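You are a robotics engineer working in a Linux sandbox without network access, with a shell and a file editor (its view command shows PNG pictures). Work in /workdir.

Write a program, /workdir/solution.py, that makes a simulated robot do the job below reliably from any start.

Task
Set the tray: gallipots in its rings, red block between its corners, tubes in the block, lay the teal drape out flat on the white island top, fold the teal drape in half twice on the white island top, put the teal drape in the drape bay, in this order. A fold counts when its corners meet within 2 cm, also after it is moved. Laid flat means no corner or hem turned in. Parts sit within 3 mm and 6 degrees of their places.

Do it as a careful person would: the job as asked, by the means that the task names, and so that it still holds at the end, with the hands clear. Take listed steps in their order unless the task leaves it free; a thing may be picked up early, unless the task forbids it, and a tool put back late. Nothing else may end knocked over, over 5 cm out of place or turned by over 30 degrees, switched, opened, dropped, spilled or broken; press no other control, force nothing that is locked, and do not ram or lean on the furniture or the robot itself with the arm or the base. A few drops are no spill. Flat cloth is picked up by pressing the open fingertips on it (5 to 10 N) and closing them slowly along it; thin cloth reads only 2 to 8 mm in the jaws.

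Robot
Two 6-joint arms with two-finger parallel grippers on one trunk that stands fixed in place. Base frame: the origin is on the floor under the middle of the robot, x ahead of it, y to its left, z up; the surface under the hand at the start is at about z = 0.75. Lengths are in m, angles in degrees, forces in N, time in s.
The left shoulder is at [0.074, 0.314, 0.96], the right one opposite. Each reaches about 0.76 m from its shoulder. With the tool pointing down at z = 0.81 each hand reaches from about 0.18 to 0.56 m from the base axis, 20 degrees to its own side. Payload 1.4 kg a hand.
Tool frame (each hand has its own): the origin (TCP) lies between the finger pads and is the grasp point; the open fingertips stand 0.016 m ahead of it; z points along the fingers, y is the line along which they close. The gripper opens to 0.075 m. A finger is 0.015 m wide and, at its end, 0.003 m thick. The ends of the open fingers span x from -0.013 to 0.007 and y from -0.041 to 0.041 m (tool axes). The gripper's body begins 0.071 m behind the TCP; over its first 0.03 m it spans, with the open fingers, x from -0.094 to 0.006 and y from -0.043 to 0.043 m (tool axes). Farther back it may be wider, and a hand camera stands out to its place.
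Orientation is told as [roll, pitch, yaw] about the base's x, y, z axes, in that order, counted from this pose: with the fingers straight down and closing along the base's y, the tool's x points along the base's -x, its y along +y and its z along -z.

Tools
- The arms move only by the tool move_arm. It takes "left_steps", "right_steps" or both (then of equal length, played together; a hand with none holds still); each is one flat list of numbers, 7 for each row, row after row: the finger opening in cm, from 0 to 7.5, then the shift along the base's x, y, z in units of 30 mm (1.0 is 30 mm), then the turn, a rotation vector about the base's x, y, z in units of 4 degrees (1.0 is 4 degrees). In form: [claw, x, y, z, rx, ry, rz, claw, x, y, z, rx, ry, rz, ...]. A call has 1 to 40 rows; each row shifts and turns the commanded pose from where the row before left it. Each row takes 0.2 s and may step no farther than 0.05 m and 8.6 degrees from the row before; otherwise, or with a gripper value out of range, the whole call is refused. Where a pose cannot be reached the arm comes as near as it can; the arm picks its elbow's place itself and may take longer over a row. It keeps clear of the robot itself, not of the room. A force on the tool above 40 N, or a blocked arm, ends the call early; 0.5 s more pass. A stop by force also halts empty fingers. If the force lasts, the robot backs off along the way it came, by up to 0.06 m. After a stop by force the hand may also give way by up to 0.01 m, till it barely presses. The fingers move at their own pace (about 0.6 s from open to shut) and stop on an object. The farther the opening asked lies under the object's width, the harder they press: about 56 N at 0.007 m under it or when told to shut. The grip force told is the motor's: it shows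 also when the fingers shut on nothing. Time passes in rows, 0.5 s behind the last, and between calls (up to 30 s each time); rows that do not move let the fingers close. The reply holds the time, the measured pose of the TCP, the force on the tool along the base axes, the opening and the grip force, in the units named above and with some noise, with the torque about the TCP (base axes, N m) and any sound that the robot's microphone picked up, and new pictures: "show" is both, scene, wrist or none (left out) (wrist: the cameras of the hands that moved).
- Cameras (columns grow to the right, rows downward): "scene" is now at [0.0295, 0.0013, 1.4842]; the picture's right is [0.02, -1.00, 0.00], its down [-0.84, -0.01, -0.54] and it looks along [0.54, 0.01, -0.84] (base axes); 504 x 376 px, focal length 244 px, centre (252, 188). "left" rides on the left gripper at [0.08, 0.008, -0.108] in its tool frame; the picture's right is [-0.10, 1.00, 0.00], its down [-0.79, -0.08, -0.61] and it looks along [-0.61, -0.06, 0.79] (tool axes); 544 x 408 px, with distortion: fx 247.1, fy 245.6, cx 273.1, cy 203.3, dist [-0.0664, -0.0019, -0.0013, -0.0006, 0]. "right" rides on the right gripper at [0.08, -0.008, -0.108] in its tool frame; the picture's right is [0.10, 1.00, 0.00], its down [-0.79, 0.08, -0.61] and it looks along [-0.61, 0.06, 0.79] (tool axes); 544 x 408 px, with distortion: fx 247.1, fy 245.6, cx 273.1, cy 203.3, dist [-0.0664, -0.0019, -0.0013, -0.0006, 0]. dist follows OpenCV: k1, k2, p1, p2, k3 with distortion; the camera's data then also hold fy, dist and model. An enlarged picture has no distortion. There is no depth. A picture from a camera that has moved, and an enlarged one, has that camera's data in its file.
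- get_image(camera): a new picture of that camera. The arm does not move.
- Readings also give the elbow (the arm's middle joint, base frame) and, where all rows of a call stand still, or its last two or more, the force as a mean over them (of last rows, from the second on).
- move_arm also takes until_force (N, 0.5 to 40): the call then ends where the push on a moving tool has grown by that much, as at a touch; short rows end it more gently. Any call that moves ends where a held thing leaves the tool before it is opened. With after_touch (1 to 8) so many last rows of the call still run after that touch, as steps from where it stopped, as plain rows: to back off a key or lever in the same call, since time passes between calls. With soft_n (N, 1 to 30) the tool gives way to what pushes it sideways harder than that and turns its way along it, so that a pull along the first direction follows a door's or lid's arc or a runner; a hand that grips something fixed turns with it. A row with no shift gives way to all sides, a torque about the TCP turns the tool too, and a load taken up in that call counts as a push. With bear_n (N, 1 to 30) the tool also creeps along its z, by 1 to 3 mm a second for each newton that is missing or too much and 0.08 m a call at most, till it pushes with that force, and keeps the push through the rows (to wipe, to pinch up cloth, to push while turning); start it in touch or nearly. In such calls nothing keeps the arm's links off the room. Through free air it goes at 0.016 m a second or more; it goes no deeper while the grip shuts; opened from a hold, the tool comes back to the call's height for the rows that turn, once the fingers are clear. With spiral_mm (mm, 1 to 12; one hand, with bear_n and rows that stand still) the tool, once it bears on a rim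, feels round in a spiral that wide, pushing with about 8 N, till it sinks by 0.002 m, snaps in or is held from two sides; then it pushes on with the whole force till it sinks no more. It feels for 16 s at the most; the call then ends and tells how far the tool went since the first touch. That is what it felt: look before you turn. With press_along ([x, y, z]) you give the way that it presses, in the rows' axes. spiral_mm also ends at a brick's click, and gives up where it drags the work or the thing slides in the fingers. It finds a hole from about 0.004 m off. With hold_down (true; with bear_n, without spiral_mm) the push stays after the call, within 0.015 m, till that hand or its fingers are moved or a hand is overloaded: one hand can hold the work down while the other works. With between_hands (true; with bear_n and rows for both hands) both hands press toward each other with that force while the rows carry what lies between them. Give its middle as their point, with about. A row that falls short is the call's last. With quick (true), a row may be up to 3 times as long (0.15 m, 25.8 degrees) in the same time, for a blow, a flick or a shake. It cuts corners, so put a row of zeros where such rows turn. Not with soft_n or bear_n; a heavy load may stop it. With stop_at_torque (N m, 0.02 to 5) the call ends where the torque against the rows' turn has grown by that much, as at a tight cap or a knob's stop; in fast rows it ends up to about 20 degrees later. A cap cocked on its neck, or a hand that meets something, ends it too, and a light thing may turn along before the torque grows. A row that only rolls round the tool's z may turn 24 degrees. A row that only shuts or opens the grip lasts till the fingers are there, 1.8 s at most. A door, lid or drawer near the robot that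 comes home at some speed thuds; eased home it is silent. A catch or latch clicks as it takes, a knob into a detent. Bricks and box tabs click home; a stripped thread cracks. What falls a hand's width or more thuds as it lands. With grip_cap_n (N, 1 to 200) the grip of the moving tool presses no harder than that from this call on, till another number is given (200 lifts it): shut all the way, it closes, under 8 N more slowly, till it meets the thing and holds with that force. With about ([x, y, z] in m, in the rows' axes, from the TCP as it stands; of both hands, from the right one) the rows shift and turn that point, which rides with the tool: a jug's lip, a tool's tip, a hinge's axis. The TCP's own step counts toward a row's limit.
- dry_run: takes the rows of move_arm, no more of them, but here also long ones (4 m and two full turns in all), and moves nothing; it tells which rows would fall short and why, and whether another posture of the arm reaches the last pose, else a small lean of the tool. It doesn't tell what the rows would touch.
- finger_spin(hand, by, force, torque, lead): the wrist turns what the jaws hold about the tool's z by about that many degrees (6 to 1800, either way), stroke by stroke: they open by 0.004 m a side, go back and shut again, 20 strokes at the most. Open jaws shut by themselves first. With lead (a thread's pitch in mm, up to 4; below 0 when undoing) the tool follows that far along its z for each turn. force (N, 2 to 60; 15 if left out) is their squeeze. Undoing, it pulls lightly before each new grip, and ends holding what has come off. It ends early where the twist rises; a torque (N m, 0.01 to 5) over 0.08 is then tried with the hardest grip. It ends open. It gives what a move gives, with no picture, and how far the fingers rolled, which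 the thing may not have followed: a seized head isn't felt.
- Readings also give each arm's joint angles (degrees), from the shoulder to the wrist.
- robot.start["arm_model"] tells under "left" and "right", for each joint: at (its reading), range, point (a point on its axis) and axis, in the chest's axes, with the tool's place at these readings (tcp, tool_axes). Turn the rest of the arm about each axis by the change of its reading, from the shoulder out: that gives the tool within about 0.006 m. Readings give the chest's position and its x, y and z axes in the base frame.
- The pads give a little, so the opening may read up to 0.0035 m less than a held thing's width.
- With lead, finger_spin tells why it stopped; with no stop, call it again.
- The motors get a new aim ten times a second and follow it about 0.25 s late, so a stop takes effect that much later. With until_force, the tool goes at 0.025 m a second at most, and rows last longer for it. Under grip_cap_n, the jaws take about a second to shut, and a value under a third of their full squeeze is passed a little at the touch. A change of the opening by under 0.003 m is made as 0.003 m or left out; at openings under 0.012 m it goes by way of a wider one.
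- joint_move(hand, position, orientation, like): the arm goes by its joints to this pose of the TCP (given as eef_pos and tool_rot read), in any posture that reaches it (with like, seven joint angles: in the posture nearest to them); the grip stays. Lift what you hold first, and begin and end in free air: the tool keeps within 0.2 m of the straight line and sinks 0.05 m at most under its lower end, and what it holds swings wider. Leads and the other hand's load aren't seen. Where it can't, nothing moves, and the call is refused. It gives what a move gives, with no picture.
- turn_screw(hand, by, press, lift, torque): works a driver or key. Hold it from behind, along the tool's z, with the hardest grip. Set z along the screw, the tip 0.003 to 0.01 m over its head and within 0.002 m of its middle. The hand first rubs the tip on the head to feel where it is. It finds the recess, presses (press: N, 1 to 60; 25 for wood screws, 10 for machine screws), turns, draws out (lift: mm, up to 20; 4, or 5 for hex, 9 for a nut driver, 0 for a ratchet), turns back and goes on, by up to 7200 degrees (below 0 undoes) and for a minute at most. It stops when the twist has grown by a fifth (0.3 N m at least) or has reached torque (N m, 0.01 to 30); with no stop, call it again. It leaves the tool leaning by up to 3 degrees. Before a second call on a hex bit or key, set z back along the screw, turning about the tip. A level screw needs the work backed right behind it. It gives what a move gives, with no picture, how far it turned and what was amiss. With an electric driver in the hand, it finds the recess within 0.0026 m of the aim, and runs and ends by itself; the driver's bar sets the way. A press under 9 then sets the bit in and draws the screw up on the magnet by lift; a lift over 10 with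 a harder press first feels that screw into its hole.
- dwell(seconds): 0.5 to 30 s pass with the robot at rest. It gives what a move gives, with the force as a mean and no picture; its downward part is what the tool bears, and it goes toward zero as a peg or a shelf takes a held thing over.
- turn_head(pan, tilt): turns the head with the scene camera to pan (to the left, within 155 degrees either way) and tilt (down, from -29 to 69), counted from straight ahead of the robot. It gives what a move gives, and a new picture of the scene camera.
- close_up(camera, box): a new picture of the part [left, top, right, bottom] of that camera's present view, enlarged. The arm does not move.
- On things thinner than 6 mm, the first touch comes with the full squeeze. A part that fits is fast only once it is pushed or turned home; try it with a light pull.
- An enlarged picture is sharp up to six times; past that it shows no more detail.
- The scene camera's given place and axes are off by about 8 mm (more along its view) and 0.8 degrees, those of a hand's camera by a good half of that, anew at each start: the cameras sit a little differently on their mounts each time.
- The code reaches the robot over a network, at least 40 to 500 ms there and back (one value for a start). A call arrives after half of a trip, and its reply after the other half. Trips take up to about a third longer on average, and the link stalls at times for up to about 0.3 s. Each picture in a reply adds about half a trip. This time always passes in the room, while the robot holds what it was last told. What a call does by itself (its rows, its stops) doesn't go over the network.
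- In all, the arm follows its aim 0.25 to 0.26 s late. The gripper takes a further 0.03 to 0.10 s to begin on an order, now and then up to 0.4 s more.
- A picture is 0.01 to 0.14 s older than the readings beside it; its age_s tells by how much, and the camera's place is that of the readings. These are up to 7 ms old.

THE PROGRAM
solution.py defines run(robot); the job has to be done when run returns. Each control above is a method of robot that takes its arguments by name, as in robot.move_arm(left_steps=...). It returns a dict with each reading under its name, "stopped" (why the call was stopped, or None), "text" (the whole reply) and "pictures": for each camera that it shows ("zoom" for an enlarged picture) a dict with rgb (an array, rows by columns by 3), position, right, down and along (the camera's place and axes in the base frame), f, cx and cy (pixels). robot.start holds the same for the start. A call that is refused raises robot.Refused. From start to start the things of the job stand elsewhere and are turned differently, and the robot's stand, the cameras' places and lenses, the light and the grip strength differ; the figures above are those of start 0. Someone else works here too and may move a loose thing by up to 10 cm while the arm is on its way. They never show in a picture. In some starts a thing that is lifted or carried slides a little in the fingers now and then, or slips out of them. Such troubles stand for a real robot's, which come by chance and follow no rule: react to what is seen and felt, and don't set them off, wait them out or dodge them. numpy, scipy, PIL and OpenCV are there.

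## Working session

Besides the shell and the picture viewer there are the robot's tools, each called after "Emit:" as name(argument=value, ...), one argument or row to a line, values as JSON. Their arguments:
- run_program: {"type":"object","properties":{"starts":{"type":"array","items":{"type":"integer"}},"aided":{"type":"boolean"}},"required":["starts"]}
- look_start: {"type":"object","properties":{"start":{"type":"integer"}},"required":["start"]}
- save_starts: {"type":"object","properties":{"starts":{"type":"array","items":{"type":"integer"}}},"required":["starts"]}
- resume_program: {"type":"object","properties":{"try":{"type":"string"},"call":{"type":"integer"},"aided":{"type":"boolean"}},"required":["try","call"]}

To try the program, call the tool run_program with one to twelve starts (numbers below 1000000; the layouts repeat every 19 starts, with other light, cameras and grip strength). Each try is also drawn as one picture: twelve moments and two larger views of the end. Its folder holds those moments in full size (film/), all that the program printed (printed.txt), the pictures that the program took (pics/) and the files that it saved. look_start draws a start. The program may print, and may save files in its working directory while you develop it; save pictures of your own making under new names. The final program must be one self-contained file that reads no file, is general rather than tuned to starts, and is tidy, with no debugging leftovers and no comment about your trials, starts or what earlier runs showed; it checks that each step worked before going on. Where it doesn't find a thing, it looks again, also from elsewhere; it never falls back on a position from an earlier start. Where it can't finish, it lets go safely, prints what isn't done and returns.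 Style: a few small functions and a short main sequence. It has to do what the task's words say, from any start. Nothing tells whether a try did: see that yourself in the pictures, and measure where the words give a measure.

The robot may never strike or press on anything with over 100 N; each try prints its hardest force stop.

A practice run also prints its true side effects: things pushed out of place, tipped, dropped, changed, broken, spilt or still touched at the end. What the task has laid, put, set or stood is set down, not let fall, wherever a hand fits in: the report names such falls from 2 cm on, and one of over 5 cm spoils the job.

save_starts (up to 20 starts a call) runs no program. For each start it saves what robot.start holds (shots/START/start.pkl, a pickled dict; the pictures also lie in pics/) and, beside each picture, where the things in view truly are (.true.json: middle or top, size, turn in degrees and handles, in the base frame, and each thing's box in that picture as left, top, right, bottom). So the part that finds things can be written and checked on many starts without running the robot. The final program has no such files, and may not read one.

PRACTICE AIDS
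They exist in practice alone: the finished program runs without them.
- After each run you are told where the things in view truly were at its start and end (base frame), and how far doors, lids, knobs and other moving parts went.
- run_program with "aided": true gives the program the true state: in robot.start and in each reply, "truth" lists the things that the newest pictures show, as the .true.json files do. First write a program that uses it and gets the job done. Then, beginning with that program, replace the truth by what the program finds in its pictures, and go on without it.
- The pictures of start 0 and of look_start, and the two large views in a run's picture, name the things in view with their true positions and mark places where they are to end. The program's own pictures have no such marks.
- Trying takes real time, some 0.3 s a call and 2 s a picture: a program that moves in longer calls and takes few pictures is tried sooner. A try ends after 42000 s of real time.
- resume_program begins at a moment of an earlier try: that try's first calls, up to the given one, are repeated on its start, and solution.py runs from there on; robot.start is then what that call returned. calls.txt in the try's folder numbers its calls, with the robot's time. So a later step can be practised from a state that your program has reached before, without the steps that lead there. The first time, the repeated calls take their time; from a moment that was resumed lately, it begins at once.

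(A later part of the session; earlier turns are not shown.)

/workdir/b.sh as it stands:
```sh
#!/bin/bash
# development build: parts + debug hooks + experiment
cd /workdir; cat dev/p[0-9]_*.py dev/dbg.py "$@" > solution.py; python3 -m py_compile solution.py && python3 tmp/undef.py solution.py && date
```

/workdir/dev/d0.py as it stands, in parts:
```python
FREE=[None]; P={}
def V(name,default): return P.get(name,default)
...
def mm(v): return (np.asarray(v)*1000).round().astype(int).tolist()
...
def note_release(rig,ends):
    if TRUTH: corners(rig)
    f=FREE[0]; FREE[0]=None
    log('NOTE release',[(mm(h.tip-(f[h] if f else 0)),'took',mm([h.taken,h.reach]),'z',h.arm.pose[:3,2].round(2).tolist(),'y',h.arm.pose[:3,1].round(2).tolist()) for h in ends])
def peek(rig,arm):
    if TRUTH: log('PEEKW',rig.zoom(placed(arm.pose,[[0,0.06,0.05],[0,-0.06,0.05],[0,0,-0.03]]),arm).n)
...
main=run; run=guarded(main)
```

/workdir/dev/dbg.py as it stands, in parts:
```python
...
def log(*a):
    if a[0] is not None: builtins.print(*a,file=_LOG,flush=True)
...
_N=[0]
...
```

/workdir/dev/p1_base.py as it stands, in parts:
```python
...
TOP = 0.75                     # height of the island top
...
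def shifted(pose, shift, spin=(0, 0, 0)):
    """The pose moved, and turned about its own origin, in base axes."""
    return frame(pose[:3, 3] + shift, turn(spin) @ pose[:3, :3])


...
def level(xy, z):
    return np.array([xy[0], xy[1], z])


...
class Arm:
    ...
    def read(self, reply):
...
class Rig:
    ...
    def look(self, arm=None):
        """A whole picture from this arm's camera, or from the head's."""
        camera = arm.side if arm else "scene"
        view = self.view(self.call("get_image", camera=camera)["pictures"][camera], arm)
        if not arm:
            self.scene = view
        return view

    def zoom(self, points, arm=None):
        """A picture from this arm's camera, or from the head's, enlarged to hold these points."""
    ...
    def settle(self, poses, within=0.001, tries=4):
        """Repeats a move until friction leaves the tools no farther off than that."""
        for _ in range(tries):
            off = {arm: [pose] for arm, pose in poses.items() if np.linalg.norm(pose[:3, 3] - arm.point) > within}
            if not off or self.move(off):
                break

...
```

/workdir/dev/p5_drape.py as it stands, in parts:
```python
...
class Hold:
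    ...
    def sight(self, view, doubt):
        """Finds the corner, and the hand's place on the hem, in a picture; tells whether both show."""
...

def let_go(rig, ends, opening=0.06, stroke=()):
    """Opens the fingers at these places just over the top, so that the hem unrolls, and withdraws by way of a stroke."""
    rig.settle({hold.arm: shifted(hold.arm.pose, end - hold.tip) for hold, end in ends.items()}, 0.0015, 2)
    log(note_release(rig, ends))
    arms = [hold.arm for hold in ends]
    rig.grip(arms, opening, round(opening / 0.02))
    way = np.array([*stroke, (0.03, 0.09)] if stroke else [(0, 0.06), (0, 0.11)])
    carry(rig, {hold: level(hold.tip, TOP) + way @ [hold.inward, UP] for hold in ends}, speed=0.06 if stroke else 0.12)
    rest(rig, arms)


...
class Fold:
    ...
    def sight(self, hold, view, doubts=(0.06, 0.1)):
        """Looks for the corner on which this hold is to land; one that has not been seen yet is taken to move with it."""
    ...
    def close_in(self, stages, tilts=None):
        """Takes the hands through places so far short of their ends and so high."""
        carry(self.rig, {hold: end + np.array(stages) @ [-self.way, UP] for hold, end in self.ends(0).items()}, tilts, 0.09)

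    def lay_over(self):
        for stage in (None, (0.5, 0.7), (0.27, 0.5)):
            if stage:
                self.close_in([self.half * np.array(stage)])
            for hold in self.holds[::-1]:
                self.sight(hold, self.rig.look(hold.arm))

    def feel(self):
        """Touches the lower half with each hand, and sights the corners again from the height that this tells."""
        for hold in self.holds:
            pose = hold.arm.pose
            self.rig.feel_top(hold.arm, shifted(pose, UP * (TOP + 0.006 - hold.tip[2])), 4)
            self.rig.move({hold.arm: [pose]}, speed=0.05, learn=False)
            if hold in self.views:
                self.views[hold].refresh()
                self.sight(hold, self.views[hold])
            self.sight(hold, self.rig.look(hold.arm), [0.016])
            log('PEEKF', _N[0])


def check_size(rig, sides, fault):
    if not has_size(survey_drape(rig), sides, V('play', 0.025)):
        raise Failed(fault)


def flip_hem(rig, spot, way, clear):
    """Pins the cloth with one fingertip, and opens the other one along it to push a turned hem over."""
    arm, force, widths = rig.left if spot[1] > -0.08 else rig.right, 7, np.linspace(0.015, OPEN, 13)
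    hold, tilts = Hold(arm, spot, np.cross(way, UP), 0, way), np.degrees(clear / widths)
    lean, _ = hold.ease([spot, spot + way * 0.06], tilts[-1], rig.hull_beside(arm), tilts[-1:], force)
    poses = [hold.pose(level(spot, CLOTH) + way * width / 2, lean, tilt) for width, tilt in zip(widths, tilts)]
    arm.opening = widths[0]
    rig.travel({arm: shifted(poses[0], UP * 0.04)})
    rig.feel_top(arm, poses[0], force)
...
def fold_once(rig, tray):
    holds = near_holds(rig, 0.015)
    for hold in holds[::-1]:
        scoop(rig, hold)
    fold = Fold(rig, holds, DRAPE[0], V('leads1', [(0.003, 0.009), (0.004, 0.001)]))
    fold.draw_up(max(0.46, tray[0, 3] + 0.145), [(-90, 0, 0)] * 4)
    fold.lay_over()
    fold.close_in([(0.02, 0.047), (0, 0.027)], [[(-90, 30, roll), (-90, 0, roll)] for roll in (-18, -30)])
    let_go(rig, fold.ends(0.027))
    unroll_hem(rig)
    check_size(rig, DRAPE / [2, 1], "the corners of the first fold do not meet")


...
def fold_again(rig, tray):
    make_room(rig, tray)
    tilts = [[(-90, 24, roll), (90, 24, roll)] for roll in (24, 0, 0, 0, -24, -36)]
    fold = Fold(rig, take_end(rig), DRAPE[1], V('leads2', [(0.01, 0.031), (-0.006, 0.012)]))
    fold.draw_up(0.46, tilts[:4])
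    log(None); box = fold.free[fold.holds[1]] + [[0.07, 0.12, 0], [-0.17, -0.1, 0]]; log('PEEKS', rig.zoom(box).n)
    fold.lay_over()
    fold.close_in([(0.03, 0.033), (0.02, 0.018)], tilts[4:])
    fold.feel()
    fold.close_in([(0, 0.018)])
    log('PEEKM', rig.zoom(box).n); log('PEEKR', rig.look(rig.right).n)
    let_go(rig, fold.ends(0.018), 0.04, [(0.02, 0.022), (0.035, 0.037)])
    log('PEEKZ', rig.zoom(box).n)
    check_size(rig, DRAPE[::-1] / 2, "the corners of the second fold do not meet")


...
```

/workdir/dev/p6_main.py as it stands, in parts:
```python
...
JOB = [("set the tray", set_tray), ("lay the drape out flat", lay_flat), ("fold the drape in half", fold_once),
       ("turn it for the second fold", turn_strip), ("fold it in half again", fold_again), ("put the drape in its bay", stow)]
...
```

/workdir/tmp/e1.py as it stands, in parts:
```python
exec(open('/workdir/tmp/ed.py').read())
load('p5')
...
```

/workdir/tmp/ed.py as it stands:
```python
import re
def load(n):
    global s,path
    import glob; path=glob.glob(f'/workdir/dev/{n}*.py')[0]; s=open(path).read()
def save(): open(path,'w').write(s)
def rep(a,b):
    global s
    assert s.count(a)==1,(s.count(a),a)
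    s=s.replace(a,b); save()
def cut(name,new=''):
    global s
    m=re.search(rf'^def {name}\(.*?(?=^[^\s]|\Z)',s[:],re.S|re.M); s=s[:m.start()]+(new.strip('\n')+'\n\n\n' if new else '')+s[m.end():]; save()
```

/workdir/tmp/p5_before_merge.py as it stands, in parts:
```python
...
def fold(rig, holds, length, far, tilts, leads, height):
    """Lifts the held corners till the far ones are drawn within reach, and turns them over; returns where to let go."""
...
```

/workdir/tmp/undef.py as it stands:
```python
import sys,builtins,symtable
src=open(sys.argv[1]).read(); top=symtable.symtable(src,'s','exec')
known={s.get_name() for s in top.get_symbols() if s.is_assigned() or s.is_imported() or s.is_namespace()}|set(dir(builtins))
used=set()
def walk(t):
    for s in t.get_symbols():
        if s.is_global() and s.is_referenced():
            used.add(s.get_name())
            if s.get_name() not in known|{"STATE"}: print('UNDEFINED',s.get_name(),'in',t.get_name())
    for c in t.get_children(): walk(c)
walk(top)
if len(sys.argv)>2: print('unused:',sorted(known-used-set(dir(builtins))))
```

```bash
cd /workdir && python3 - <<'E'
exec(open('tmp/ed.py').read()); load('p5')
rep('''    def lay_over(self):
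        for stage in (None, (0.5, 0.7), (0.27, 0.5)):
            if stage:''','''    def lay_over(self, *stages):
        for stage in (None, *stages):
            if stage:''')
rep('''            log('PEEKF', _N[0])
''','''            log('PEEKF', _N[0])

    def home_in(self, height):
        """Takes both hands on by what the right one sees of the loose corners, and returns where they end."""
        right = self.holds[1]
        self.close_in([(0.004, height)])
        for _ in range(3):
            self.sight(right, self.rig.look(right.arm), [0.016])
            shift = self.ends(height)[right] - right.tip
            ends = {hold: level(hold.tip + shift, TOP + height) for hold in self.holds}
            log('NOTE key home', mm(shift))
            if np.linalg.norm(shift[:2]) < 0.003:
                break
            settle_tips(self.rig, ends)
        return ends
''')
rep('''def let_go(rig, ends, opening=0.06, stroke=()):''','''def settle_tips(rig, ends):
    rig.settle({hold.arm: shifted(hold.arm.pose, end - hold.tip) for hold, end in ends.items()}, 0.0015, 2)


def let_go(rig, ends, opening=0.06, stroke=()):''')
rep('''stroke."""
    rig.settle({hold.arm: shifted(hold.arm.pose, end - hold.tip) for hold, end in ends.items()}, 0.0015, 2)
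''','''stroke."""
    settle_tips(rig, ends)
''')
rep('''    fold.lay_over()
    fold.close_in([(0.02, 0.047)''','''    fold.lay_over((0.5, 0.7), (0.27, 0.5))
    fold.close_in([(0.02, 0.047)''')
rep("[(0.003, 0.009), (0.004, 0.001)]","[(0.003, 0.013), (0.004, 0.0)]")
rep("[(0.01, 0.031), (-0.006, 0.012)]","[(0.014, 0.031), (-0.005, 0.02)]")
rep('''    log(None); box = fold.free[fold.holds[1]] + [[0.07, 0.12, 0], [-0.17, -0.1, 0]]; log('PEEKS', rig.zoom(box).n)
    fold.lay_over()
    fold.close_in([(0.03, 0.033), (0.02, 0.018)], tilts[4:])
    fold.feel()
    fold.close_in([(0, 0.018)])
    log('PEEKM', rig.zoom(box).n); log('PEEKR', rig.look(rig.right).n)
    let_go(rig, fold.ends(0.018), 0.04, [(0.02, 0.022), (0.035, 0.037)])
    log('PEEKZ', rig.zoom(box).n)
''','''    log(None); BOX[0] = fold.free[fold.holds[1]] + [[0.07, 0.25, 0], [-0.19, -0.08, 0]]
    fold.lay_over((0.54, 0.7), (0.33, 0.5))
    fold.close_in([(0.022, 0.035), (0.012, 0.018)], tilts[4:])
    fold.feel()
    let_go(rig, fold.home_in(0.018), 0.04, [(0.02, 0.022), (0.035, 0.037)])
    log('PEEKZ', rig.zoom(BOX.pop()).n); BOX.append(None)
''')
s=open('dev/d0.py').read()
s=s.replace("FREE=[None]; P={}","FREE=[None]; BOX=[None]; P={}").replace("    f=FREE[0]; FREE[0]=None\n","    f=FREE[0]; FREE[0]=None\n    if BOX[0] is not None: log('PEEKM', rig.zoom(BOX[0]).n); log('PEEKR', rig.look(rig.right).n)\n")
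open('dev/d0.py','w').write(s)
E
cat > dev/e45.py <<'E'
JOB[0]=('x',set_tubes); P['play']=0.04
@guarded
def run(robot):
    log('NOTE key V',len(P)); main(robot)
E
./b.sh dev/d0.py dev/e45.py
```

```text
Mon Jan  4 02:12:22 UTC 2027
```

Emit:
run_program(
  starts=[98,100,104,82,106,107,108,109,110,111,112,113],
  aided=true,
)

```text
start 98: the program ran to its end; ended at 496 s after 271 calls; force stops 0; side effects: none; picture: runs/116_start98/film.png
truly, at the start (base frame, m): steel gallipot middle [0.314, 0.423, 0.765], turned 122.0 degrees; steel gallipot middle [0.399, 0.449, 0.765], turned -63.0 degrees; red tube block middle [0.531, 0.421, 0.764], turned -99.0 degrees; flushing tube middle [0.629, 0.447, 0.794], turned -86.0 degrees; flushing tube middle [0.673, 0.45, 0.794], turned -86.0 degrees; teal drape middle [0.429, -0.178, 0.756], its own corners [[0.363, -0.015, 0.751], [0.259, -0.352, 0.751], [0.479, -0.318, 0.751], [0.58, 0.004, 0.751]], 47% lying open; white island top top [0.525, -0.115, 0.75], turned -90.0 degrees; drape bay top [0.536, 0.23, 0.754], turned -90.0 degrees; transfer tray middle [0.478, 0.23, 0.76], turned -90.0 degrees; island labels drawer middle [0.41, 0.165, 0.617], slid to 0.0 (shut 0.0, open 0.361)
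truly, at the end (base frame, m): steel gallipot middle [0.314, 0.423, 0.765], turned 122.0 degrees; steel gallipot middle [0.399, 0.449, 0.765], turned -63.0 degrees; red tube block middle [0.531, 0.421, 0.764], turned -99.0 degrees; flushing tube middle [0.629, 0.447, 0.794], turned -86.0 degrees; flushing tube middle [0.673, 0.45, 0.794], turned -86.0 degrees; teal drape middle [0.524, 0.238, 0.76], its own corners [[0.599, 0.132, 0.757], [0.595, 0.133, 0.758], [0.588, 0.123, 0.759], [0.598, 0.127, 0.755]], 25% lying open; white island top top [0.525, -0.115, 0.75], turned -90.0 degrees; drape bay top [0.536, 0.23, 0.754], turned -90.0 degrees; yellow carry incubator lid middle [0.379, -0.855, 0.913], turned to -0.0 degrees (shut 0.0, open 95.0); island denuding drawer middle [0.41, -0.445, 0.617], slid to 0.0 (shut 0.0, open 0.361); yellow carry incubator middle [0.39, -0.855, 0.838], turned 90.0 degrees; transfer tray middle [0.478, 0.23, 0.76], turned -90.0 degrees; yellow carry incubator power switch middle [0.522, -0.793, 0.807], turned to -11.0 degrees (shut -11.0, open 11.0); yellow carry incubator latch middle [0.497, -0.855, 0.933], turned to 0.0 degrees (shut 0.0, open 90.0)
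truly, parts that move: island labels drawer slides from 0 (shut) to 361 (open) mm: 0 at the start, 0 to 0 on the way, 0 at the end; island denuding drawer slides from 0 (shut) to 361 (open) mm: 0 at the start, 0 to 0 on the way, 0 at the end; yellow carry incubator lid turns from 0 (shut) to 95 (open) degrees: -0 at the start, -0 to -0 on the way, -0 at the end; island tissue drawer slides from 0 (shut) to 361 (open) mm: 0 at the start, 0 to 0 on the way, 0 at the end; island blocks drawer slides from 0 (shut) to 361 (open) mm: 0 at the start, 0 to 0 on the way, 0 at the end; yellow carry incubator latch turns from 0 (shut) to 90 (open) degrees: 0 at the start, 0 to 0 on the way, 0 at the end; yellow carry incubator power switch turns from -11 (shut) to 11 (open) degrees: -11 at the start, -11 to -11 on the way, -11 at the end; island fourth cable flap turns from 0 (shut) to 95 (open) degrees: -0 at the start, -0 to -0 on the way, -0 at the end

start 100: the program ran to its end; ended at 459 s after 258 calls; force stops 0; side effects: none; picture: runs/116_start100/film.png
truly, at the start (base frame, m): steel gallipot middle [0.297, 0.436, 0.765], turned -108.0 degrees; steel gallipot middle [0.391, 0.409, 0.765], turned -100.0 degrees; red tube block middle [0.505, 0.425, 0.764], turned -90.0 degrees; flushing tube middle [0.578, 0.427, 0.794], turned -68.0 degrees; flushing tube middle [0.619, 0.443, 0.794], turned -68.0 degrees; teal drape middle [0.461, -0.187, 0.756], its own corners [[0.399, -0.021, 0.751], [0.286, -0.355, 0.751], [0.508, -0.327, 0.751], [0.617, -0.009, 0.751]], 48% lying open; white island top top [0.525, -0.115, 0.75], turned -90.0 degrees; drape bay top [0.536, 0.23, 0.754], turned -90.0 degrees; transfer tray middle [0.478, 0.23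, 0.76], turned -90.0 degrees; island labels drawer middle [0.41, 0.165, 0.617], slid to 0.0 (shut 0.0, open 0.361)
truly, at the end (base frame, m): steel gallipot middle [0.297, 0.436, 0.765], turned -108.0 degrees; steel gallipot middle [0.391, 0.409, 0.765], turned -100.0 degrees; red tube block middle [0.505, 0.425, 0.764], turned -90.0 degrees; flushing tube middle [0.578, 0.427, 0.794], turned -68.0 degrees; flushing tube middle [0.619, 0.443, 0.794], turned -68.0 degrees; teal drape middle [0.529, 0.236, 0.76], its own corners [[0.602, 0.119, 0.757], [0.616, 0.147, 0.758], [0.584, 0.121, 0.759], [0.606, 0.128, 0.755]], 26% lying open; white island top top [0.525, -0.115, 0.75], turned -90.0 degrees; drape bay top [0.536, 0.23, 0.754], turned -90.0 degrees; yellow carry incubator lid middle [0.379, -0.855, 0.913], turned to -0.0 degrees (shut 0.0, open 95.0); island denuding drawer middle [0.41, -0.445, 0.617], slid to 0.0 (shut 0.0, open 0.361); yellow carry incubator middle [0.39, -0.855, 0.838], turned 90.0 degrees
truly, parts that move: island labels drawer slides from 0 (shut) to 361 (open) mm: 0 at the start, 0 to 0 on the way, 0 at the end; island denuding drawer slides from 0 (shut) to 361 (open) mm: 0 at the start, 0 to 0 on the way, 0 at the end; yellow carry incubator lid turns from 0 (shut) to 95 (open) degrees: -0 at the start, -0 to -0 on the way, -0 at the end; island tissue drawer slides from 0 (shut) to 361 (open) mm: 0 at the start, 0 to 0 on the way, 0 at the end; island fourth cable flap turns from 0 (shut) to 95 (open) degrees: -0 at the start, -0 to -0 on the way, -0 at the end; island blocks drawer slides from 0 (shut) to 361 (open) mm: 0 at the start, 0 to 0 on the way, 0 at the end; island third cable flap turns from 0 (shut) to 95 (open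) degrees: -0 at the start, -0 to -0 on the way, -0 at the end

start 104: the program ran to its end; ended at 496 s after 278 calls; force stops 0; side effects: none; picture: runs/116_start104/film.png
truly, at the start (base frame, m): steel gallipot middle [0.295, 0.306, 0.765], turned -78.0 degrees; steel gallipot middle [0.361, 0.283, 0.765], turned -91.0 degrees; red tube block middle [0.435, 0.279, 0.764], turned -99.0 degrees; flushing tube middle [0.529, 0.255, 0.794], turned -75.0 degrees; flushing tube middle [0.571, 0.266, 0.794], turned -75.0 degrees; teal drape middle [0.462, -0.344, 0.756], its own corners [[0.314, -0.248, 0.751], [0.423, -0.584, 0.751], [0.583, -0.43, 0.751], [0.482, -0.108, 0.751]], 48% lying open; white island top top [0.475, -0.265, 0.75], turned -90.0 degrees; drape bay top [0.486, 0.08, 0.754], turned -90.0 degrees; transfer tray middle [0.428, 0.08, 0.76], turned -90.0 degrees; island labels drawer middle [0.36, 0.015, 0.617], slid to 0.0 (shut 0.0, open 0.361); white tube stand middle [0.55, 0.261, 0.763], turned -75.0 degrees
truly, at the end (base frame, m): steel gallipot middle [0.295, 0.306, 0.765], turned -78.0 degrees; steel gallipot middle [0.361, 0.283, 0.765], turned -91.0 degrees; red tube block middle [0.435, 0.279, 0.764], turned -99.0 degrees; flushing tube middle [0.529, 0.255, 0.794], turned -75.0 degrees; flushing tube middle [0.571, 0.266, 0.794], turned -75.0 degrees; teal drape middle [0.481, 0.089, 0.76], its own corners [[0.558, -0.018, 0.757], [0.569, -0.004, 0.758], [0.556, -0.015, 0.763], [0.563, -0.013, 0.755]], 25% lying open; white island top top [0.475, -0.265, 0.75], turned -90.0 degrees; drape bay top [0.486, 0.08, 0.754], turned -90.0 degrees; island denuding drawer middle [0.36, -0.595, 0.617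], slid to 0.0 (shut 0.0, open 0.361)
truly, parts that move: island labels drawer slides from 0 (shut) to 361 (open) mm: 0 at the start, 0 to 0 on the way, 0 at the end; island denuding drawer slides from 0 (shut) to 361 (open) mm: 0 at the start, 0 to 0 on the way, 0 at the end; island tissue drawer slides from 0 (shut) to 361 (open) mm: 0 at the start, 0 to 0 on the way, 0 at the end; island blocks drawer slides from 0 (shut) to 361 (open) mm: 0 at the start, 0 to 0 on the way, 0 at the end; island third cable flap turns from 0 (shut) to 95 (open) degrees: -0 at the start, -0 to -0 on the way, -0 at the end; island fourth cable flap turns from 0 (shut) to 95 (open) degrees: -0 at the start, -0 to -0 on the way, -0 at the end

start 82: the program ran to its end; ended at 323 s after 183 calls; force stops 0; side effects: et drape is still touched; picture: runs/116_start82/film.png
truly, at the start (base frame, m): steel gallipot middle [0.335, 0.45, 0.765], turned -66.0 degrees; steel gallipot middle [0.407, 0.444, 0.765], turned -100.0 degrees; red tube block middle [0.478, 0.443, 0.764], turned -91.0 degrees; flushing tube middle [0.542, 0.437, 0.794], turned -93.0 degrees; flushing tube middle [0.586, 0.435, 0.794], turned -93.0 degrees; teal drape middle [0.432, -0.176, 0.756], its own corners [[0.348, -0.021, 0.751], [0.283, -0.368, 0.751], [0.497, -0.309, 0.751], [0.562, 0.022, 0.751]], 48% lying open; white island top top [0.525, -0.115, 0.75], turned -90.0 degrees; drape bay top [0.536, 0.23, 0.754], turned -90.0 degrees; transfer tray middle [0.478, 0.23, 0.76], turned -90.0 degrees; island labels drawer middle [0.41, 0.165, 0.617], slid to 0.0 (shut 0.0, open 0.361); white tube stand middle [0.564, 0.436, 0.763], turned -93.0 degrees
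truly, at the end (base frame, m): steel gallipot middle [0.335, 0.45, 0.765], turned -66.0 degrees; steel gallipot middle [0.407, 0.444, 0.765], turned -100.0 degrees; red tube block middle [0.478, 0.443, 0.764], turned -91.0 degrees; flushing tube middle [0.542, 0.437, 0.794], turned -93.0 degrees; flushing tube middle [0.586, 0.435, 0.794], turned -93.0 degrees; teal drape middle [0.385, -0.183, 0.757], its own corners [[0.472, -0.274, 0.762], [0.458, -0.275, 0.788], [0.454, -0.274, 0.791], [0.469, -0.275, 0.751]], 26% lying open; white island top top [0.525, -0.115, 0.75], turned -90.0 degrees; island denuding drawer middle [0.41, -0.445, 0.617], slid to 0.0 (shut 0.0, open 0.361); island labels drawer middle [0.41, 0.165, 0.617], slid to 0.0 (shut 0.0, open 0.361); transfer tray middle [0.478, 0.23, 0.76], turned -90.0 degrees; island blocks drawer middle [0.402, -0.445, 0.428], slid to 0.0 (shut 0.0, open 0.361); island tissue drawer middle [0.402, 0.165, 0.428], slid to 0.0 (shut 0.0, open 0.361)
truly, parts that move: island labels drawer slides from 0 (shut) to 361 (open) mm: 0 at the start, 0 to 0 on the way, 0 at the end; yellow carry incubator lid turns from 0 (shut) to 95 (open) degrees: -0 at the start, -0 to -0 on the way, -0 at the end; island denuding drawer slides from 0 (shut) to 361 (open) mm: 0 at the start, 0 to 0 on the way, 0 at the end; island tissue drawer slides from 0 (shut) to 361 (open) mm: 0 at the start, 0 to 0 on the way, 0 at the end; island blocks drawer slides from 0 (shut) to 361 (open) mm: 0 at the start, 0 to 0 on the way, 0 at the end; island fourth cable flap turns from 0 (shut) to 95 (open) degrees: -0 at the start, -0 to -0 on the way, -0 at the end; island third cable flap turns from 0 (shut) to 95 (open) degrees: -0 at the start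, -0 to -0 on the way, -0 at the end
Stopped because a place is out of the left arm's reach. Not done: fold it in half again, put the drape in its bay.

start 106: the program ran to its end; ended at 511 s after 266 calls; force stops 0; side effects: none; picture: runs/116_start106/film.png
truly, at the start (base frame, m): steel gallipot middle [0.26, 0.421, 0.765], turned 161.0 degrees; steel gallipot middle [0.35, 0.411, 0.765], turned -94.0 degrees; red tube block middle [0.465, 0.419, 0.764], turned 109.0 degrees; flushing tube middle [0.581, 0.422, 0.794], turned -111.0 degrees; flushing tube middle [0.623, 0.407, 0.794], turned -111.0 degrees; teal drape middle [0.469, -0.171, 0.756], its own corners [[0.376, -0.021, 0.751], [0.332, -0.371, 0.751], [0.543, -0.3, 0.751], [0.587, 0.035, 0.751]], 47% lying open; white island top top [0.475, -0.115, 0.75], turned -90.0 degrees; drape bay top [0.486, 0.23, 0.754], turned -90.0 degrees; transfer tray middle [0.428, 0.23, 0.76], turned -90.0 degrees; island labels drawer middle [0.36, 0.165, 0.617], slid to 0.0 (shut 0.0, open 0.361)
truly, at the end (base frame, m): steel gallipot middle [0.26, 0.421, 0.765], turned 161.0 degrees; steel gallipot middle [0.35, 0.411, 0.765], turned -94.0 degrees; red tube block middle [0.465, 0.419, 0.764], turned 109.0 degrees; flushing tube middle [0.581, 0.422, 0.794], turned -111.0 degrees; flushing tube middle [0.623, 0.407, 0.794], turned -111.0 degrees; teal drape middle [0.488, 0.232, 0.76], its own corners [[0.565, 0.128, 0.758], [0.573, 0.132, 0.759], [0.557, 0.12, 0.759], [0.572, 0.133, 0.755]], 26% lying open; white island top top [0.475, -0.115, 0.75], turned -90.0 degrees; drape bay top [0.486, 0.23, 0.754], turned -90.0 degrees; yellow carry incubator lid middle [0.329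, -0.855, 0.913], turned to -0.0 degrees (shut 0.0, open 95.0); island denuding drawer middle [0.36, -0.445, 0.617], slid to 0.0 (shut 0.0, open 0.361); yellow carry incubator middle [0.34, -0.855, 0.838], turned 90.0 degrees; yellow carry incubator power switch middle [0.472, -0.793, 0.807], turned to -11.0 degrees (shut -11.0, open 11.0); yellow carry incubator latch middle [0.447, -0.855, 0.933], turned to 0.0 degrees (shut 0.0, open 90.0); transfer tray middle [0.428, 0.23, 0.76], turned -90.0 degrees
truly, parts that move: island labels drawer slides from 0 (shut) to 361 (open) mm: 0 at the start, 0 to 0 on the way, 0 at the end; island denuding drawer slides from 0 (shut) to 361 (open) mm: 0 at the start, 0 to 0 on the way, 0 at the end; yellow carry incubator lid turns from 0 (shut) to 95 (open) degrees: -0 at the start, -0 to -0 on the way, -0 at the end; yellow carry incubator latch turns from 0 (shut) to 90 (open) degrees: 0 at the start, 0 to 0 on the way, 0 at the end; island tissue drawer slides from 0 (shut) to 361 (open) mm: 0 at the start, 0 to 0 on the way, 0 at the end; island fourth cable flap turns from 0 (shut) to 95 (open) degrees: -0 at the start, -0 to -0 on the way, -0 at the end; yellow carry incubator power switch turns from -11 (shut) to 11 (open) degrees: -11 at the start, -11 to -11 on the way, -11 at the end; island blocks drawer slides from 0 (shut) to 361 (open) mm: 0 at the start, 0 to 0 on the way, 0 at the end

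start 107: the program ran to its end; ended at 468 s after 255 calls; force stops 0; side effects: none; picture: runs/116_start107/film.png
truly, at the start (base frame, m): steel gallipot middle [0.283, 0.428, 0.765], turned 62.0 degrees; steel gallipot middle [0.395, 0.436, 0.765], turned -93.0 degrees; red tube block middle [0.462, 0.448, 0.764], turned -90.0 degrees; flushing tube middle [0.583, 0.406, 0.794], turned -89.0 degrees; flushing tube middle [0.627, 0.407, 0.794], turned -89.0 degrees; teal drape middle [0.436, -0.18, 0.756], its own corners [[0.328, -0.041, 0.751], [0.319, -0.394, 0.751], [0.522, -0.301, 0.751], [0.532, 0.036, 0.751]], 48% lying open; white island top top [0.475, -0.115, 0.75], turned -90.0 degrees; drape bay top [0.486, 0.23, 0.754], turned -90.0 degrees; transfer tray middle [0.428, 0.23, 0.76], turned -90.0 degrees; white tube stand middle [0.605, 0.406, 0.763], turned -89.0 degrees; island labels drawer middle [0.36, 0.165, 0.617], slid to 0.0 (shut 0.0, open 0.361)
truly, at the end (base frame, m): steel gallipot middle [0.283, 0.428, 0.765], turned 62.0 degrees; steel gallipot middle [0.395, 0.436, 0.765], turned -93.0 degrees; red tube block middle [0.462, 0.448, 0.764], turned -90.0 degrees; flushing tube middle [0.583, 0.406, 0.794], turned -89.0 degrees; flushing tube middle [0.627, 0.407, 0.794], turned -89.0 degrees; teal drape middle [0.481, 0.237, 0.76], its own corners [[0.567, 0.135, 0.757], [0.568, 0.133, 0.758], [0.558, 0.141, 0.761], [0.565, 0.138, 0.755]], 25% lying open; white island top top [0.475, -0.115, 0.75], turned -90.0 degrees; drape bay top [0.486, 0.23, 0.754], turned -90.0 degrees; yellow carry incubator lid middle [0.329, -0.855, 0.913], turned to -0.0 degrees (shut 0.0, open 95.0); yellow carry incubator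 middle [0.34, -0.855, 0.838], turned 90.0 degrees; island denuding drawer middle [0.36, -0.445, 0.617], slid to 0.0 (shut 0.0, open 0.361); transfer tray middle [0.428, 0.23, 0.76], turned -90.0 degrees; yellow carry incubator power switch middle [0.472, -0.793, 0.807], turned to -11.0 degrees (shut -11.0, open 11.0); yellow carry incubator latch middle [0.447, -0.855, 0.933], turned to 0.0 degrees (shut 0.0, open 90.0)
truly, parts that move: island labels drawer slides from 0 (shut) to 361 (open) mm: 0 at the start, 0 to 0 on the way, 0 at the end; island denuding drawer slides from 0 (shut) to 361 (open) mm: 0 at the start, 0 to 0 on the way, 0 at the end; yellow carry incubator lid turns from 0 (shut) to 95 (open) degrees: -0 at the start, -0 to -0 on the way, -0 at the end; yellow carry incubator latch turns from 0 (shut) to 90 (open) degrees: 0 at the start, 0 to 0 on the way, 0 at the end; island tissue drawer slides from 0 (shut) to 361 (open) mm: 0 at the start, 0 to 0 on the way, 0 at the end; island blocks drawer slides from 0 (shut) to 361 (open) mm: 0 at the start, 0 to 0 on the way, 0 at the end; island fourth cable flap turns from 0 (shut) to 95 (open) degrees: -0 at the start, -0 to -0 on the way, -0 at the end; island third cable flap turns from 0 (shut) to 95 (open) degrees: -0 at the start, -0 to -0 on the way, -0 at the end

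start 108: the program ran to its end; ended at 526 s after 259 calls; force stops 0; side effects: none; picture: runs/116_start108/film.png
truly, at the start (base frame, m): steel gallipot middle [0.247, 0.454, 0.765], turned 100.0 degrees; steel gallipot middle [0.361, 0.408, 0.765], turned -108.0 degrees; red tube block middle [0.432, 0.428, 0.764], turned -86.0 degrees; flushing tube middle [0.516, 0.416, 0.794], turned -62.0 degrees; flushing tube middle [0.555, 0.437, 0.794], turned -62.0 degrees; teal drape middle [0.36, -0.146, 0.756], its own corners [[0.237, -0.018, 0.751], [0.267, -0.37, 0.751], [0.458, -0.257, 0.751], [0.432, 0.08, 0.751]], 47% lying open; white island top top [0.475, -0.115, 0.75], turned -90.0 degrees; drape bay top [0.486, 0.23, 0.754], turned -90.0 degrees; transfer tray middle [0.428, 0.23, 0.76], turned -90.0 degrees; white tube stand middle [0.535, 0.427, 0.763], turned -62.0 degrees; island labels drawer middle [0.36, 0.165, 0.617], slid to 0.0 (shut 0.0, open 0.361)
truly, at the end (base frame, m): steel gallipot middle [0.247, 0.454, 0.765], turned 100.0 degrees; steel gallipot middle [0.361, 0.408, 0.765], turned -108.0 degrees; red tube block middle [0.432, 0.428, 0.764], turned -86.0 degrees; flushing tube middle [0.516, 0.416, 0.794], turned -62.0 degrees; flushing tube middle [0.555, 0.437, 0.794], turned -62.0 degrees; teal drape middle [0.483, 0.223, 0.759], its own corners [[0.554, 0.114, 0.757], [0.559, 0.112, 0.759], [0.545, 0.118, 0.761], [0.556, 0.124, 0.755]], 26% lying open; white island top top [0.475, -0.115, 0.75], turned -90.0 degrees; drape bay top [0.486, 0.23, 0.754], turned -90.0 degrees; yellow carry incubator lid middle [0.329, -0.855, 0.913], turned to -0.0 degrees (shut 0.0, open 95.0); island denuding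 drawer middle [0.36, -0.445, 0.617], slid to 0.0 (shut 0.0, open 0.361); yellow carry incubator middle [0.34, -0.855, 0.838], turned 90.0 degrees; white tube stand middle [0.535, 0.427, 0.763], turned -62.0 degrees; yellow carry incubator latch middle [0.447, -0.855, 0.933], turned to 0.0 degrees (shut 0.0, open 90.0); transfer tray middle [0.428, 0.23, 0.76], turned -90.0 degrees
truly, parts that move: island labels drawer slides from 0 (shut) to 361 (open) mm: 0 at the start, 0 to 0 on the way, 0 at the end; island denuding drawer slides from 0 (shut) to 361 (open) mm: 0 at the start, 0 to 0 on the way, 0 at the end; yellow carry incubator lid turns from 0 (shut) to 95 (open) degrees: -0 at the start, -0 to -0 on the way, -0 at the end; yellow carry incubator latch turns from 0 (shut) to 90 (open) degrees: 0 at the start, 0 to 0 on the way, 0 at the end; island tissue drawer slides from 0 (shut) to 361 (open) mm: 0 at the start, 0 to 0 on the way, 0 at the end; yellow carry incubator power switch turns from -11 (shut) to 11 (open) degrees: -11 at the start, -11 to -11 on the way, -11 at the end; island blocks drawer slides from 0 (shut) to 361 (open) mm: 0 at the start, 0 to 0 on the way, 0 at the end; island fourth cable flap turns from 0 (shut) to 95 (open) degrees: -0 at the start, -0 to -0 on the way, -0 at the end

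start 109: the program ran to its end; ended at 433 s after 245 calls; force stops 0; side effects: none; picture: runs/116_start109/film.png
truly, at the start (base frame, m): steel gallipot middle [0.297, 0.261, 0.765], turned -72.0 degrees; steel gallipot middle [0.381, 0.255, 0.765], turned 105.0 degrees; red tube block middle [0.491, 0.275, 0.764], turned -83.0 degrees; flushing tube middle [0.564, 0.294, 0.794], turned -93.0 degrees; flushing tube middle [0.608, 0.292, 0.794], turned -93.0 degrees; teal drape middle [0.379, -0.332, 0.756], its own corners [[0.26, -0.202, 0.751], [0.279, -0.554, 0.751], [0.473, -0.445, 0.751], [0.458, -0.109, 0.751]], 47% lying open; white island top top [0.475, -0.265, 0.75], turned -90.0 degrees; drape bay top [0.486, 0.08, 0.754], turned -90.0 degrees; transfer tray middle [0.428, 0.08, 0.76], turned -90.0 degrees; island labels drawer middle [0.36, 0.015, 0.617], slid to 0.0 (shut 0.0, open 0.361)
truly, at the end (base frame, m): steel gallipot middle [0.297, 0.261, 0.765], turned -72.0 degrees; steel gallipot middle [0.381, 0.255, 0.765], turned 105.0 degrees; red tube block middle [0.491, 0.275, 0.764], turned -83.0 degrees; flushing tube middle [0.564, 0.294, 0.794], turned -93.0 degrees; flushing tube middle [0.608, 0.292, 0.794], turned -93.0 degrees; teal drape middle [0.481, 0.086, 0.76], its own corners [[0.565, -0.015, 0.757], [0.56, -0.016, 0.758], [0.55, -0.025, 0.76], [0.561, -0.017, 0.755]], 26% lying open; white island top top [0.475, -0.265, 0.75], turned -90.0 degrees; drape bay top [0.486, 0.08, 0.754], turned -90.0 degrees; island denuding drawer middle [0.36, -0.595, 0.617], slid to 0.0 (shut 0.0, open 0.361)
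truly, parts that move: island labels drawer slides from 0 (shut) to 361 (open) mm: 0 at the start, 0 to 0 on the way, 0 at the end; island denuding drawer slides from 0 (shut) to 361 (open) mm: 0 at the start, 0 to 0 on the way, 0 at the end; island tissue drawer slides from 0 (shut) to 361 (open) mm: 0 at the start, 0 to 0 on the way, 0 at the end; island blocks drawer slides from 0 (shut) to 361 (open) mm: 0 at the start, 0 to 0 on the way, 0 at the end; island fourth cable flap turns from 0 (shut) to 95 (open) degrees: -0 at the start, -0 to -0 on the way, -0 at the end; island third cable flap turns from 0 (shut) to 95 (open) degrees: -0 at the start, -0 to -0 on the way, -0 at the end

start 110: the program ran to its end; ended at 587 s after 297 calls; force stops 0; side effects: none; picture: runs/116_start110/film.png
truly, at the start (base frame, m): steel gallipot middle [0.284, 0.257, 0.765], turned -91.0 degrees; steel gallipot middle [0.36, 0.287, 0.765], turned 32.0 degrees; red tube block middle [0.437, 0.266, 0.764], turned -104.0 degrees; flushing tube middle [0.498, 0.283, 0.794], turned -99.0 degrees; flushing tube middle [0.542, 0.276, 0.794], turned -99.0 degrees; teal drape middle [0.414, -0.339, 0.756], its own corners [[0.265, -0.245, 0.751], [0.379, -0.579, 0.751], [0.537, -0.422, 0.751], [0.43, -0.102, 0.751]], 48% lying open; white island top top [0.475, -0.265, 0.75], turned -90.0 degrees; drape bay top [0.486, 0.08, 0.754], turned -90.0 degrees; transfer tray middle [0.428, 0.08, 0.76], turned -90.0 degrees; island labels drawer middle [0.36, 0.015, 0.617], slid to 0.0 (shut 0.0, open 0.361); white tube stand middle [0.52, 0.279, 0.763], turned -99.0 degrees
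truly, at the end (base frame, m): steel gallipot middle [0.284, 0.257, 0.765], turned -91.0 degrees; steel gallipot middle [0.36, 0.287, 0.765], turned 32.0 degrees; red tube block middle [0.437, 0.266, 0.764], turned -104.0 degrees; flushing tube middle [0.498, 0.283, 0.794], turned -99.0 degrees; flushing tube middle [0.542, 0.276, 0.794], turned -99.0 degrees; teal drape middle [0.566, -0.241, 0.757], its own corners [[0.746, -0.317, 0.773], [0.417, -0.299, 0.764], [0.395, -0.342, 0.751], [0.749, -0.323, 0.751]], 47% lying open; white island top top [0.475, -0.265, 0.75], turned -90.0 degrees; drape bay top [0.486, 0.08, 0.754], turned -90.0 degrees; island denuding drawer middle [0.36, -0.595, 0.617], slid to 0.0 (shut 0.0, open 0.361)
truly, parts that move: island labels drawer slides from 0 (shut) to 361 (open) mm: 0 at the start, 0 to 0 on the way, 0 at the end; island denuding drawer slides from 0 (shut) to 361 (open) mm: 0 at the start, 0 to 0 on the way, 0 at the end; island blocks drawer slides from 0 (shut) to 361 (open) mm: 0 at the start, 0 to 0 on the way, 0 at the end; island third cable flap turns from 0 (shut) to 95 (open) degrees: -0 at the start, -0 to -0 on the way, -0 at the end; island fourth cable flap turns from 0 (shut) to 95 (open) degrees: -0 at the start, -0 to -0 on the way, -0 at the end
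Stopped because the drape's corner could not be taken between the fingers. Not done: fold it in half again, put the drape in its bay.

start 111: the program ran to its end; ended at 445 s after 258 calls; force stops 0; side effects: none; picture: runs/116_start111/film.png
truly, at the start (base frame, m): steel gallipot middle [0.262, 0.363, 0.765], turned -61.0 degrees; steel gallipot middle [0.371, 0.385, 0.765], turned -90.0 degrees; red tube block middle [0.444, 0.384, 0.764], turned -98.0 degrees; flushing tube middle [0.533, 0.353, 0.794], turned -83.0 degrees; flushing tube middle [0.577, 0.358, 0.794], turned -83.0 degrees; teal drape middle [0.407, -0.274, 0.756], its own corners [[0.333, -0.114, 0.751], [0.246, -0.456, 0.751], [0.464, -0.411, 0.751], [0.549, -0.084, 0.751]], 48% lying open; white island top top [0.475, -0.165, 0.75], turned -90.0 degrees; drape bay top [0.486, 0.18, 0.754], turned -90.0 degrees; transfer tray middle [0.428, 0.18, 0.76], turned -90.0 degrees; island labels drawer middle [0.36, 0.115, 0.617], slid to 0.0 (shut 0.0, open 0.361)
truly, at the end (base frame, m): steel gallipot middle [0.262, 0.363, 0.765], turned -61.0 degrees; steel gallipot middle [0.371, 0.385, 0.765], turned -90.0 degrees; red tube block middle [0.444, 0.384, 0.764], turned -98.0 degrees; flushing tube middle [0.533, 0.353, 0.794], turned -83.0 degrees; flushing tube middle [0.577, 0.358, 0.794], turned -83.0 degrees; teal drape middle [0.484, 0.185, 0.761], its own corners [[0.565, 0.086, 0.757], [0.571, 0.08, 0.757], [0.556, 0.08, 0.77], [0.562, 0.089, 0.755]], 24% lying open; white island top top [0.475, -0.165, 0.75], turned -90.0 degrees; drape bay top [0.486, 0.18, 0.754], turned -90.0 degrees; island denuding drawer middle [0.36, -0.495, 0.617],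 slid to 0.0 (shut 0.0, open 0.361); yellow carry incubator lid middle [0.329, -0.905, 0.913], turned to -0.0 degrees (shut 0.0, open 95.0); yellow carry incubator middle [0.34, -0.905, 0.838], turned 90.0 degrees; yellow carry incubator power switch middle [0.472, -0.843, 0.807], turned to -11.0 degrees (shut -11.0, open 11.0)
truly, parts that move: island labels drawer slides from 0 (shut) to 361 (open) mm: 0 at the start, 0 to 0 on the way, 0 at the end; island denuding drawer slides from 0 (shut) to 361 (open) mm: 0 at the start, 0 to 0 on the way, 0 at the end; yellow carry incubator lid turns from 0 (shut) to 95 (open) degrees: -0 at the start, -0 to -0 on the way, -0 at the end; island tissue drawer slides from 0 (shut) to 361 (open) mm: 0 at the start, 0 to 0 on the way, 0 at the end; island blocks drawer slides from 0 (shut) to 361 (open) mm: 0 at the start, 0 to 0 on the way, 0 at the end; island fourth cable flap turns from 0 (shut) to 95 (open) degrees: -0 at the start, -0 to -0 on the way, -0 at the end; island third cable flap turns from 0 (shut) to 95 (open) degrees: -0 at the start, -0 to -0 on the way, -0 at the end; yellow carry incubator power switch turns from -11 (shut) to 11 (open) degrees: -11 at the start, -11 to -11 on the way, -11 at the end

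start 112: the program ran to its end; ended at 494 s after 254 calls; force stops 0; side effects: none; picture: runs/116_start112/film.png
truly, at the start (base frame, m): steel gallipot middle [0.27, 0.384, 0.765], turned -102.0 degrees; steel gallipot middle [0.338, 0.396, 0.765], turned 77.0 degrees; red tube block middle [0.433, 0.363, 0.764], turned -89.0 degrees; flushing tube middle [0.504, 0.361, 0.794], turned -74.0 degrees; flushing tube middle [0.546, 0.373, 0.794], turned -74.0 degrees; teal drape middle [0.376, -0.252, 0.756], its own corners [[0.3, -0.092, 0.751], [0.216, -0.435, 0.751], [0.434, -0.387, 0.751], [0.516, -0.061, 0.751]], 48% lying open; white island top top [0.475, -0.165, 0.75], turned -90.0 degrees; drape bay top [0.486, 0.18, 0.754], turned -90.0 degrees; transfer tray middle [0.428, 0.18, 0.76], turned -90.0 degrees; island labels drawer middle [0.36, 0.115, 0.617], slid to 0.0 (shut 0.0, open 0.361); white tube stand middle [0.525, 0.367, 0.763], turned -74.0 degrees
truly, at the end (base frame, m): steel gallipot middle [0.27, 0.384, 0.765], turned -102.0 degrees; steel gallipot middle [0.338, 0.396, 0.765], turned 77.0 degrees; red tube block middle [0.433, 0.363, 0.764], turned -89.0 degrees; flushing tube middle [0.504, 0.361, 0.794], turned -74.0 degrees; flushing tube middle [0.546, 0.373, 0.794], turned -74.0 degrees; teal drape middle [0.486, 0.185, 0.76], its own corners [[0.571, 0.083, 0.757], [0.571, 0.081, 0.758], [0.559, 0.085, 0.76], [0.568, 0.086, 0.755]], 25% lying open; white island top top [0.475, -0.165, 0.75], turned -90.0 degrees; drape bay top [0.486, 0.18, 0.754], turned -90.0 degrees; island denuding drawer middle [0.36, -0.495, 0.617], slid to 0.0 (shut 0.0, open 0.361); yellow carry incubator lid middle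 [0.329, -0.905, 0.913], turned to -0.0 degrees (shut 0.0, open 95.0); white tube stand middle [0.525, 0.367, 0.763], turned -74.0 degrees; yellow carry incubator middle [0.34, -0.905, 0.838], turned 90.0 degrees
truly, parts that move: island labels drawer slides from 0 (shut) to 361 (open) mm: 0 at the start, 0 to 0 on the way, 0 at the end; island denuding drawer slides from 0 (shut) to 361 (open) mm: 0 at the start, 0 to 0 on the way, 0 at the end; yellow carry incubator lid turns from 0 (shut) to 95 (open) degrees: -0 at the start, -0 to -0 on the way, -0 at the end; island tissue drawer slides from 0 (shut) to 361 (open) mm: 0 at the start, 0 to 0 on the way, 0 at the end; island blocks drawer slides from 0 (shut) to 361 (open) mm: 0 at the start, 0 to 0 on the way, 0 at the end; island fourth cable flap turns from 0 (shut) to 95 (open) degrees: -0 at the start, -0 to -0 on the way, -0 at the end; island third cable flap turns from 0 (shut) to 95 (open) degrees: -0 at the start, -0 to -0 on the way, -0 at the end

start 113: the program ran to its end; ended at 534 s after 253 calls; force stops 0; side effects: none; picture: runs/116_start113/film.png
truly, at the start (base frame, m): steel gallipot middle [0.264, 0.394, 0.765], turned 2.0 degrees; steel gallipot middle [0.339, 0.383, 0.765], turned -96.0 degrees; red tube block middle [0.463, 0.364, 0.764], turned -113.0 degrees; flushing tube middle [0.559, 0.379, 0.794], turned -73.0 degrees; flushing tube middle [0.601, 0.392, 0.794], turned -73.0 degrees; teal drape middle [0.411, -0.253, 0.756], its own corners [[0.267, -0.152, 0.751], [0.363, -0.491, 0.751], [0.529, -0.342, 0.751], [0.439, -0.018, 0.751]], 48% lying open; white island top top [0.475, -0.165, 0.75], turned -90.0 degrees; drape bay top [0.486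, 0.18, 0.754], turned -90.0 degrees; transfer tray middle [0.428, 0.18, 0.76], turned -90.0 degrees; island labels drawer middle [0.36, 0.115, 0.617], slid to 0.0 (shut 0.0, open 0.361)
truly, at the end (base frame, m): steel gallipot middle [0.264, 0.394, 0.765], turned 2.0 degrees; steel gallipot middle [0.339, 0.383, 0.765], turned -96.0 degrees; red tube block middle [0.463, 0.364, 0.764], turned -113.0 degrees; flushing tube middle [0.559, 0.379, 0.794], turned -73.0 degrees; flushing tube middle [0.601, 0.392, 0.794], turned -73.0 degrees; teal drape middle [0.486, 0.186, 0.76], its own corners [[0.574, 0.083, 0.756], [0.565, 0.08, 0.758], [0.553, 0.083, 0.763], [0.568, 0.081, 0.755]], 25% lying open; white island top top [0.475, -0.165, 0.75], turned -90.0 degrees; drape bay top [0.486, 0.18, 0.754], turned -90.0 degrees; island denuding drawer middle [0.36, -0.495, 0.617], slid to 0.0 (shut 0.0, open 0.361); yellow carry incubator lid middle [0.329, -0.905, 0.913], turned to -0.0 degrees (shut 0.0, open 95.0); yellow carry incubator middle [0.34, -0.905, 0.838], turned 90.0 degrees
truly, parts that move: island labels drawer slides from 0 (shut) to 361 (open) mm: 0 at the start, 0 to 0 on the way, 0 at the end; island denuding drawer slides from 0 (shut) to 361 (open) mm: 0 at the start, 0 to 0 on the way, 0 at the end; yellow carry incubator lid turns from 0 (shut) to 95 (open) degrees: -0 at the start, -0 to -0 on the way, -0 at the end; island tissue drawer slides from 0 (shut) to 361 (open) mm: 0 at the start, 0 to 0 on the way, 0 at the end; island blocks drawer slides from 0 (shut) to 361 (open) mm: 0 at the start, 0 to 0 on the way, 0 at the end; island fourth cable flap turns from 0 (shut) to 95 (open) degrees: -0 at the start, -0 to -0 on the way, -0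 at the end; island third cable flap turns from 0 (shut) to 95 (open) degrees: -0 at the start, -0 to -0 on the way, -0 at the end
```

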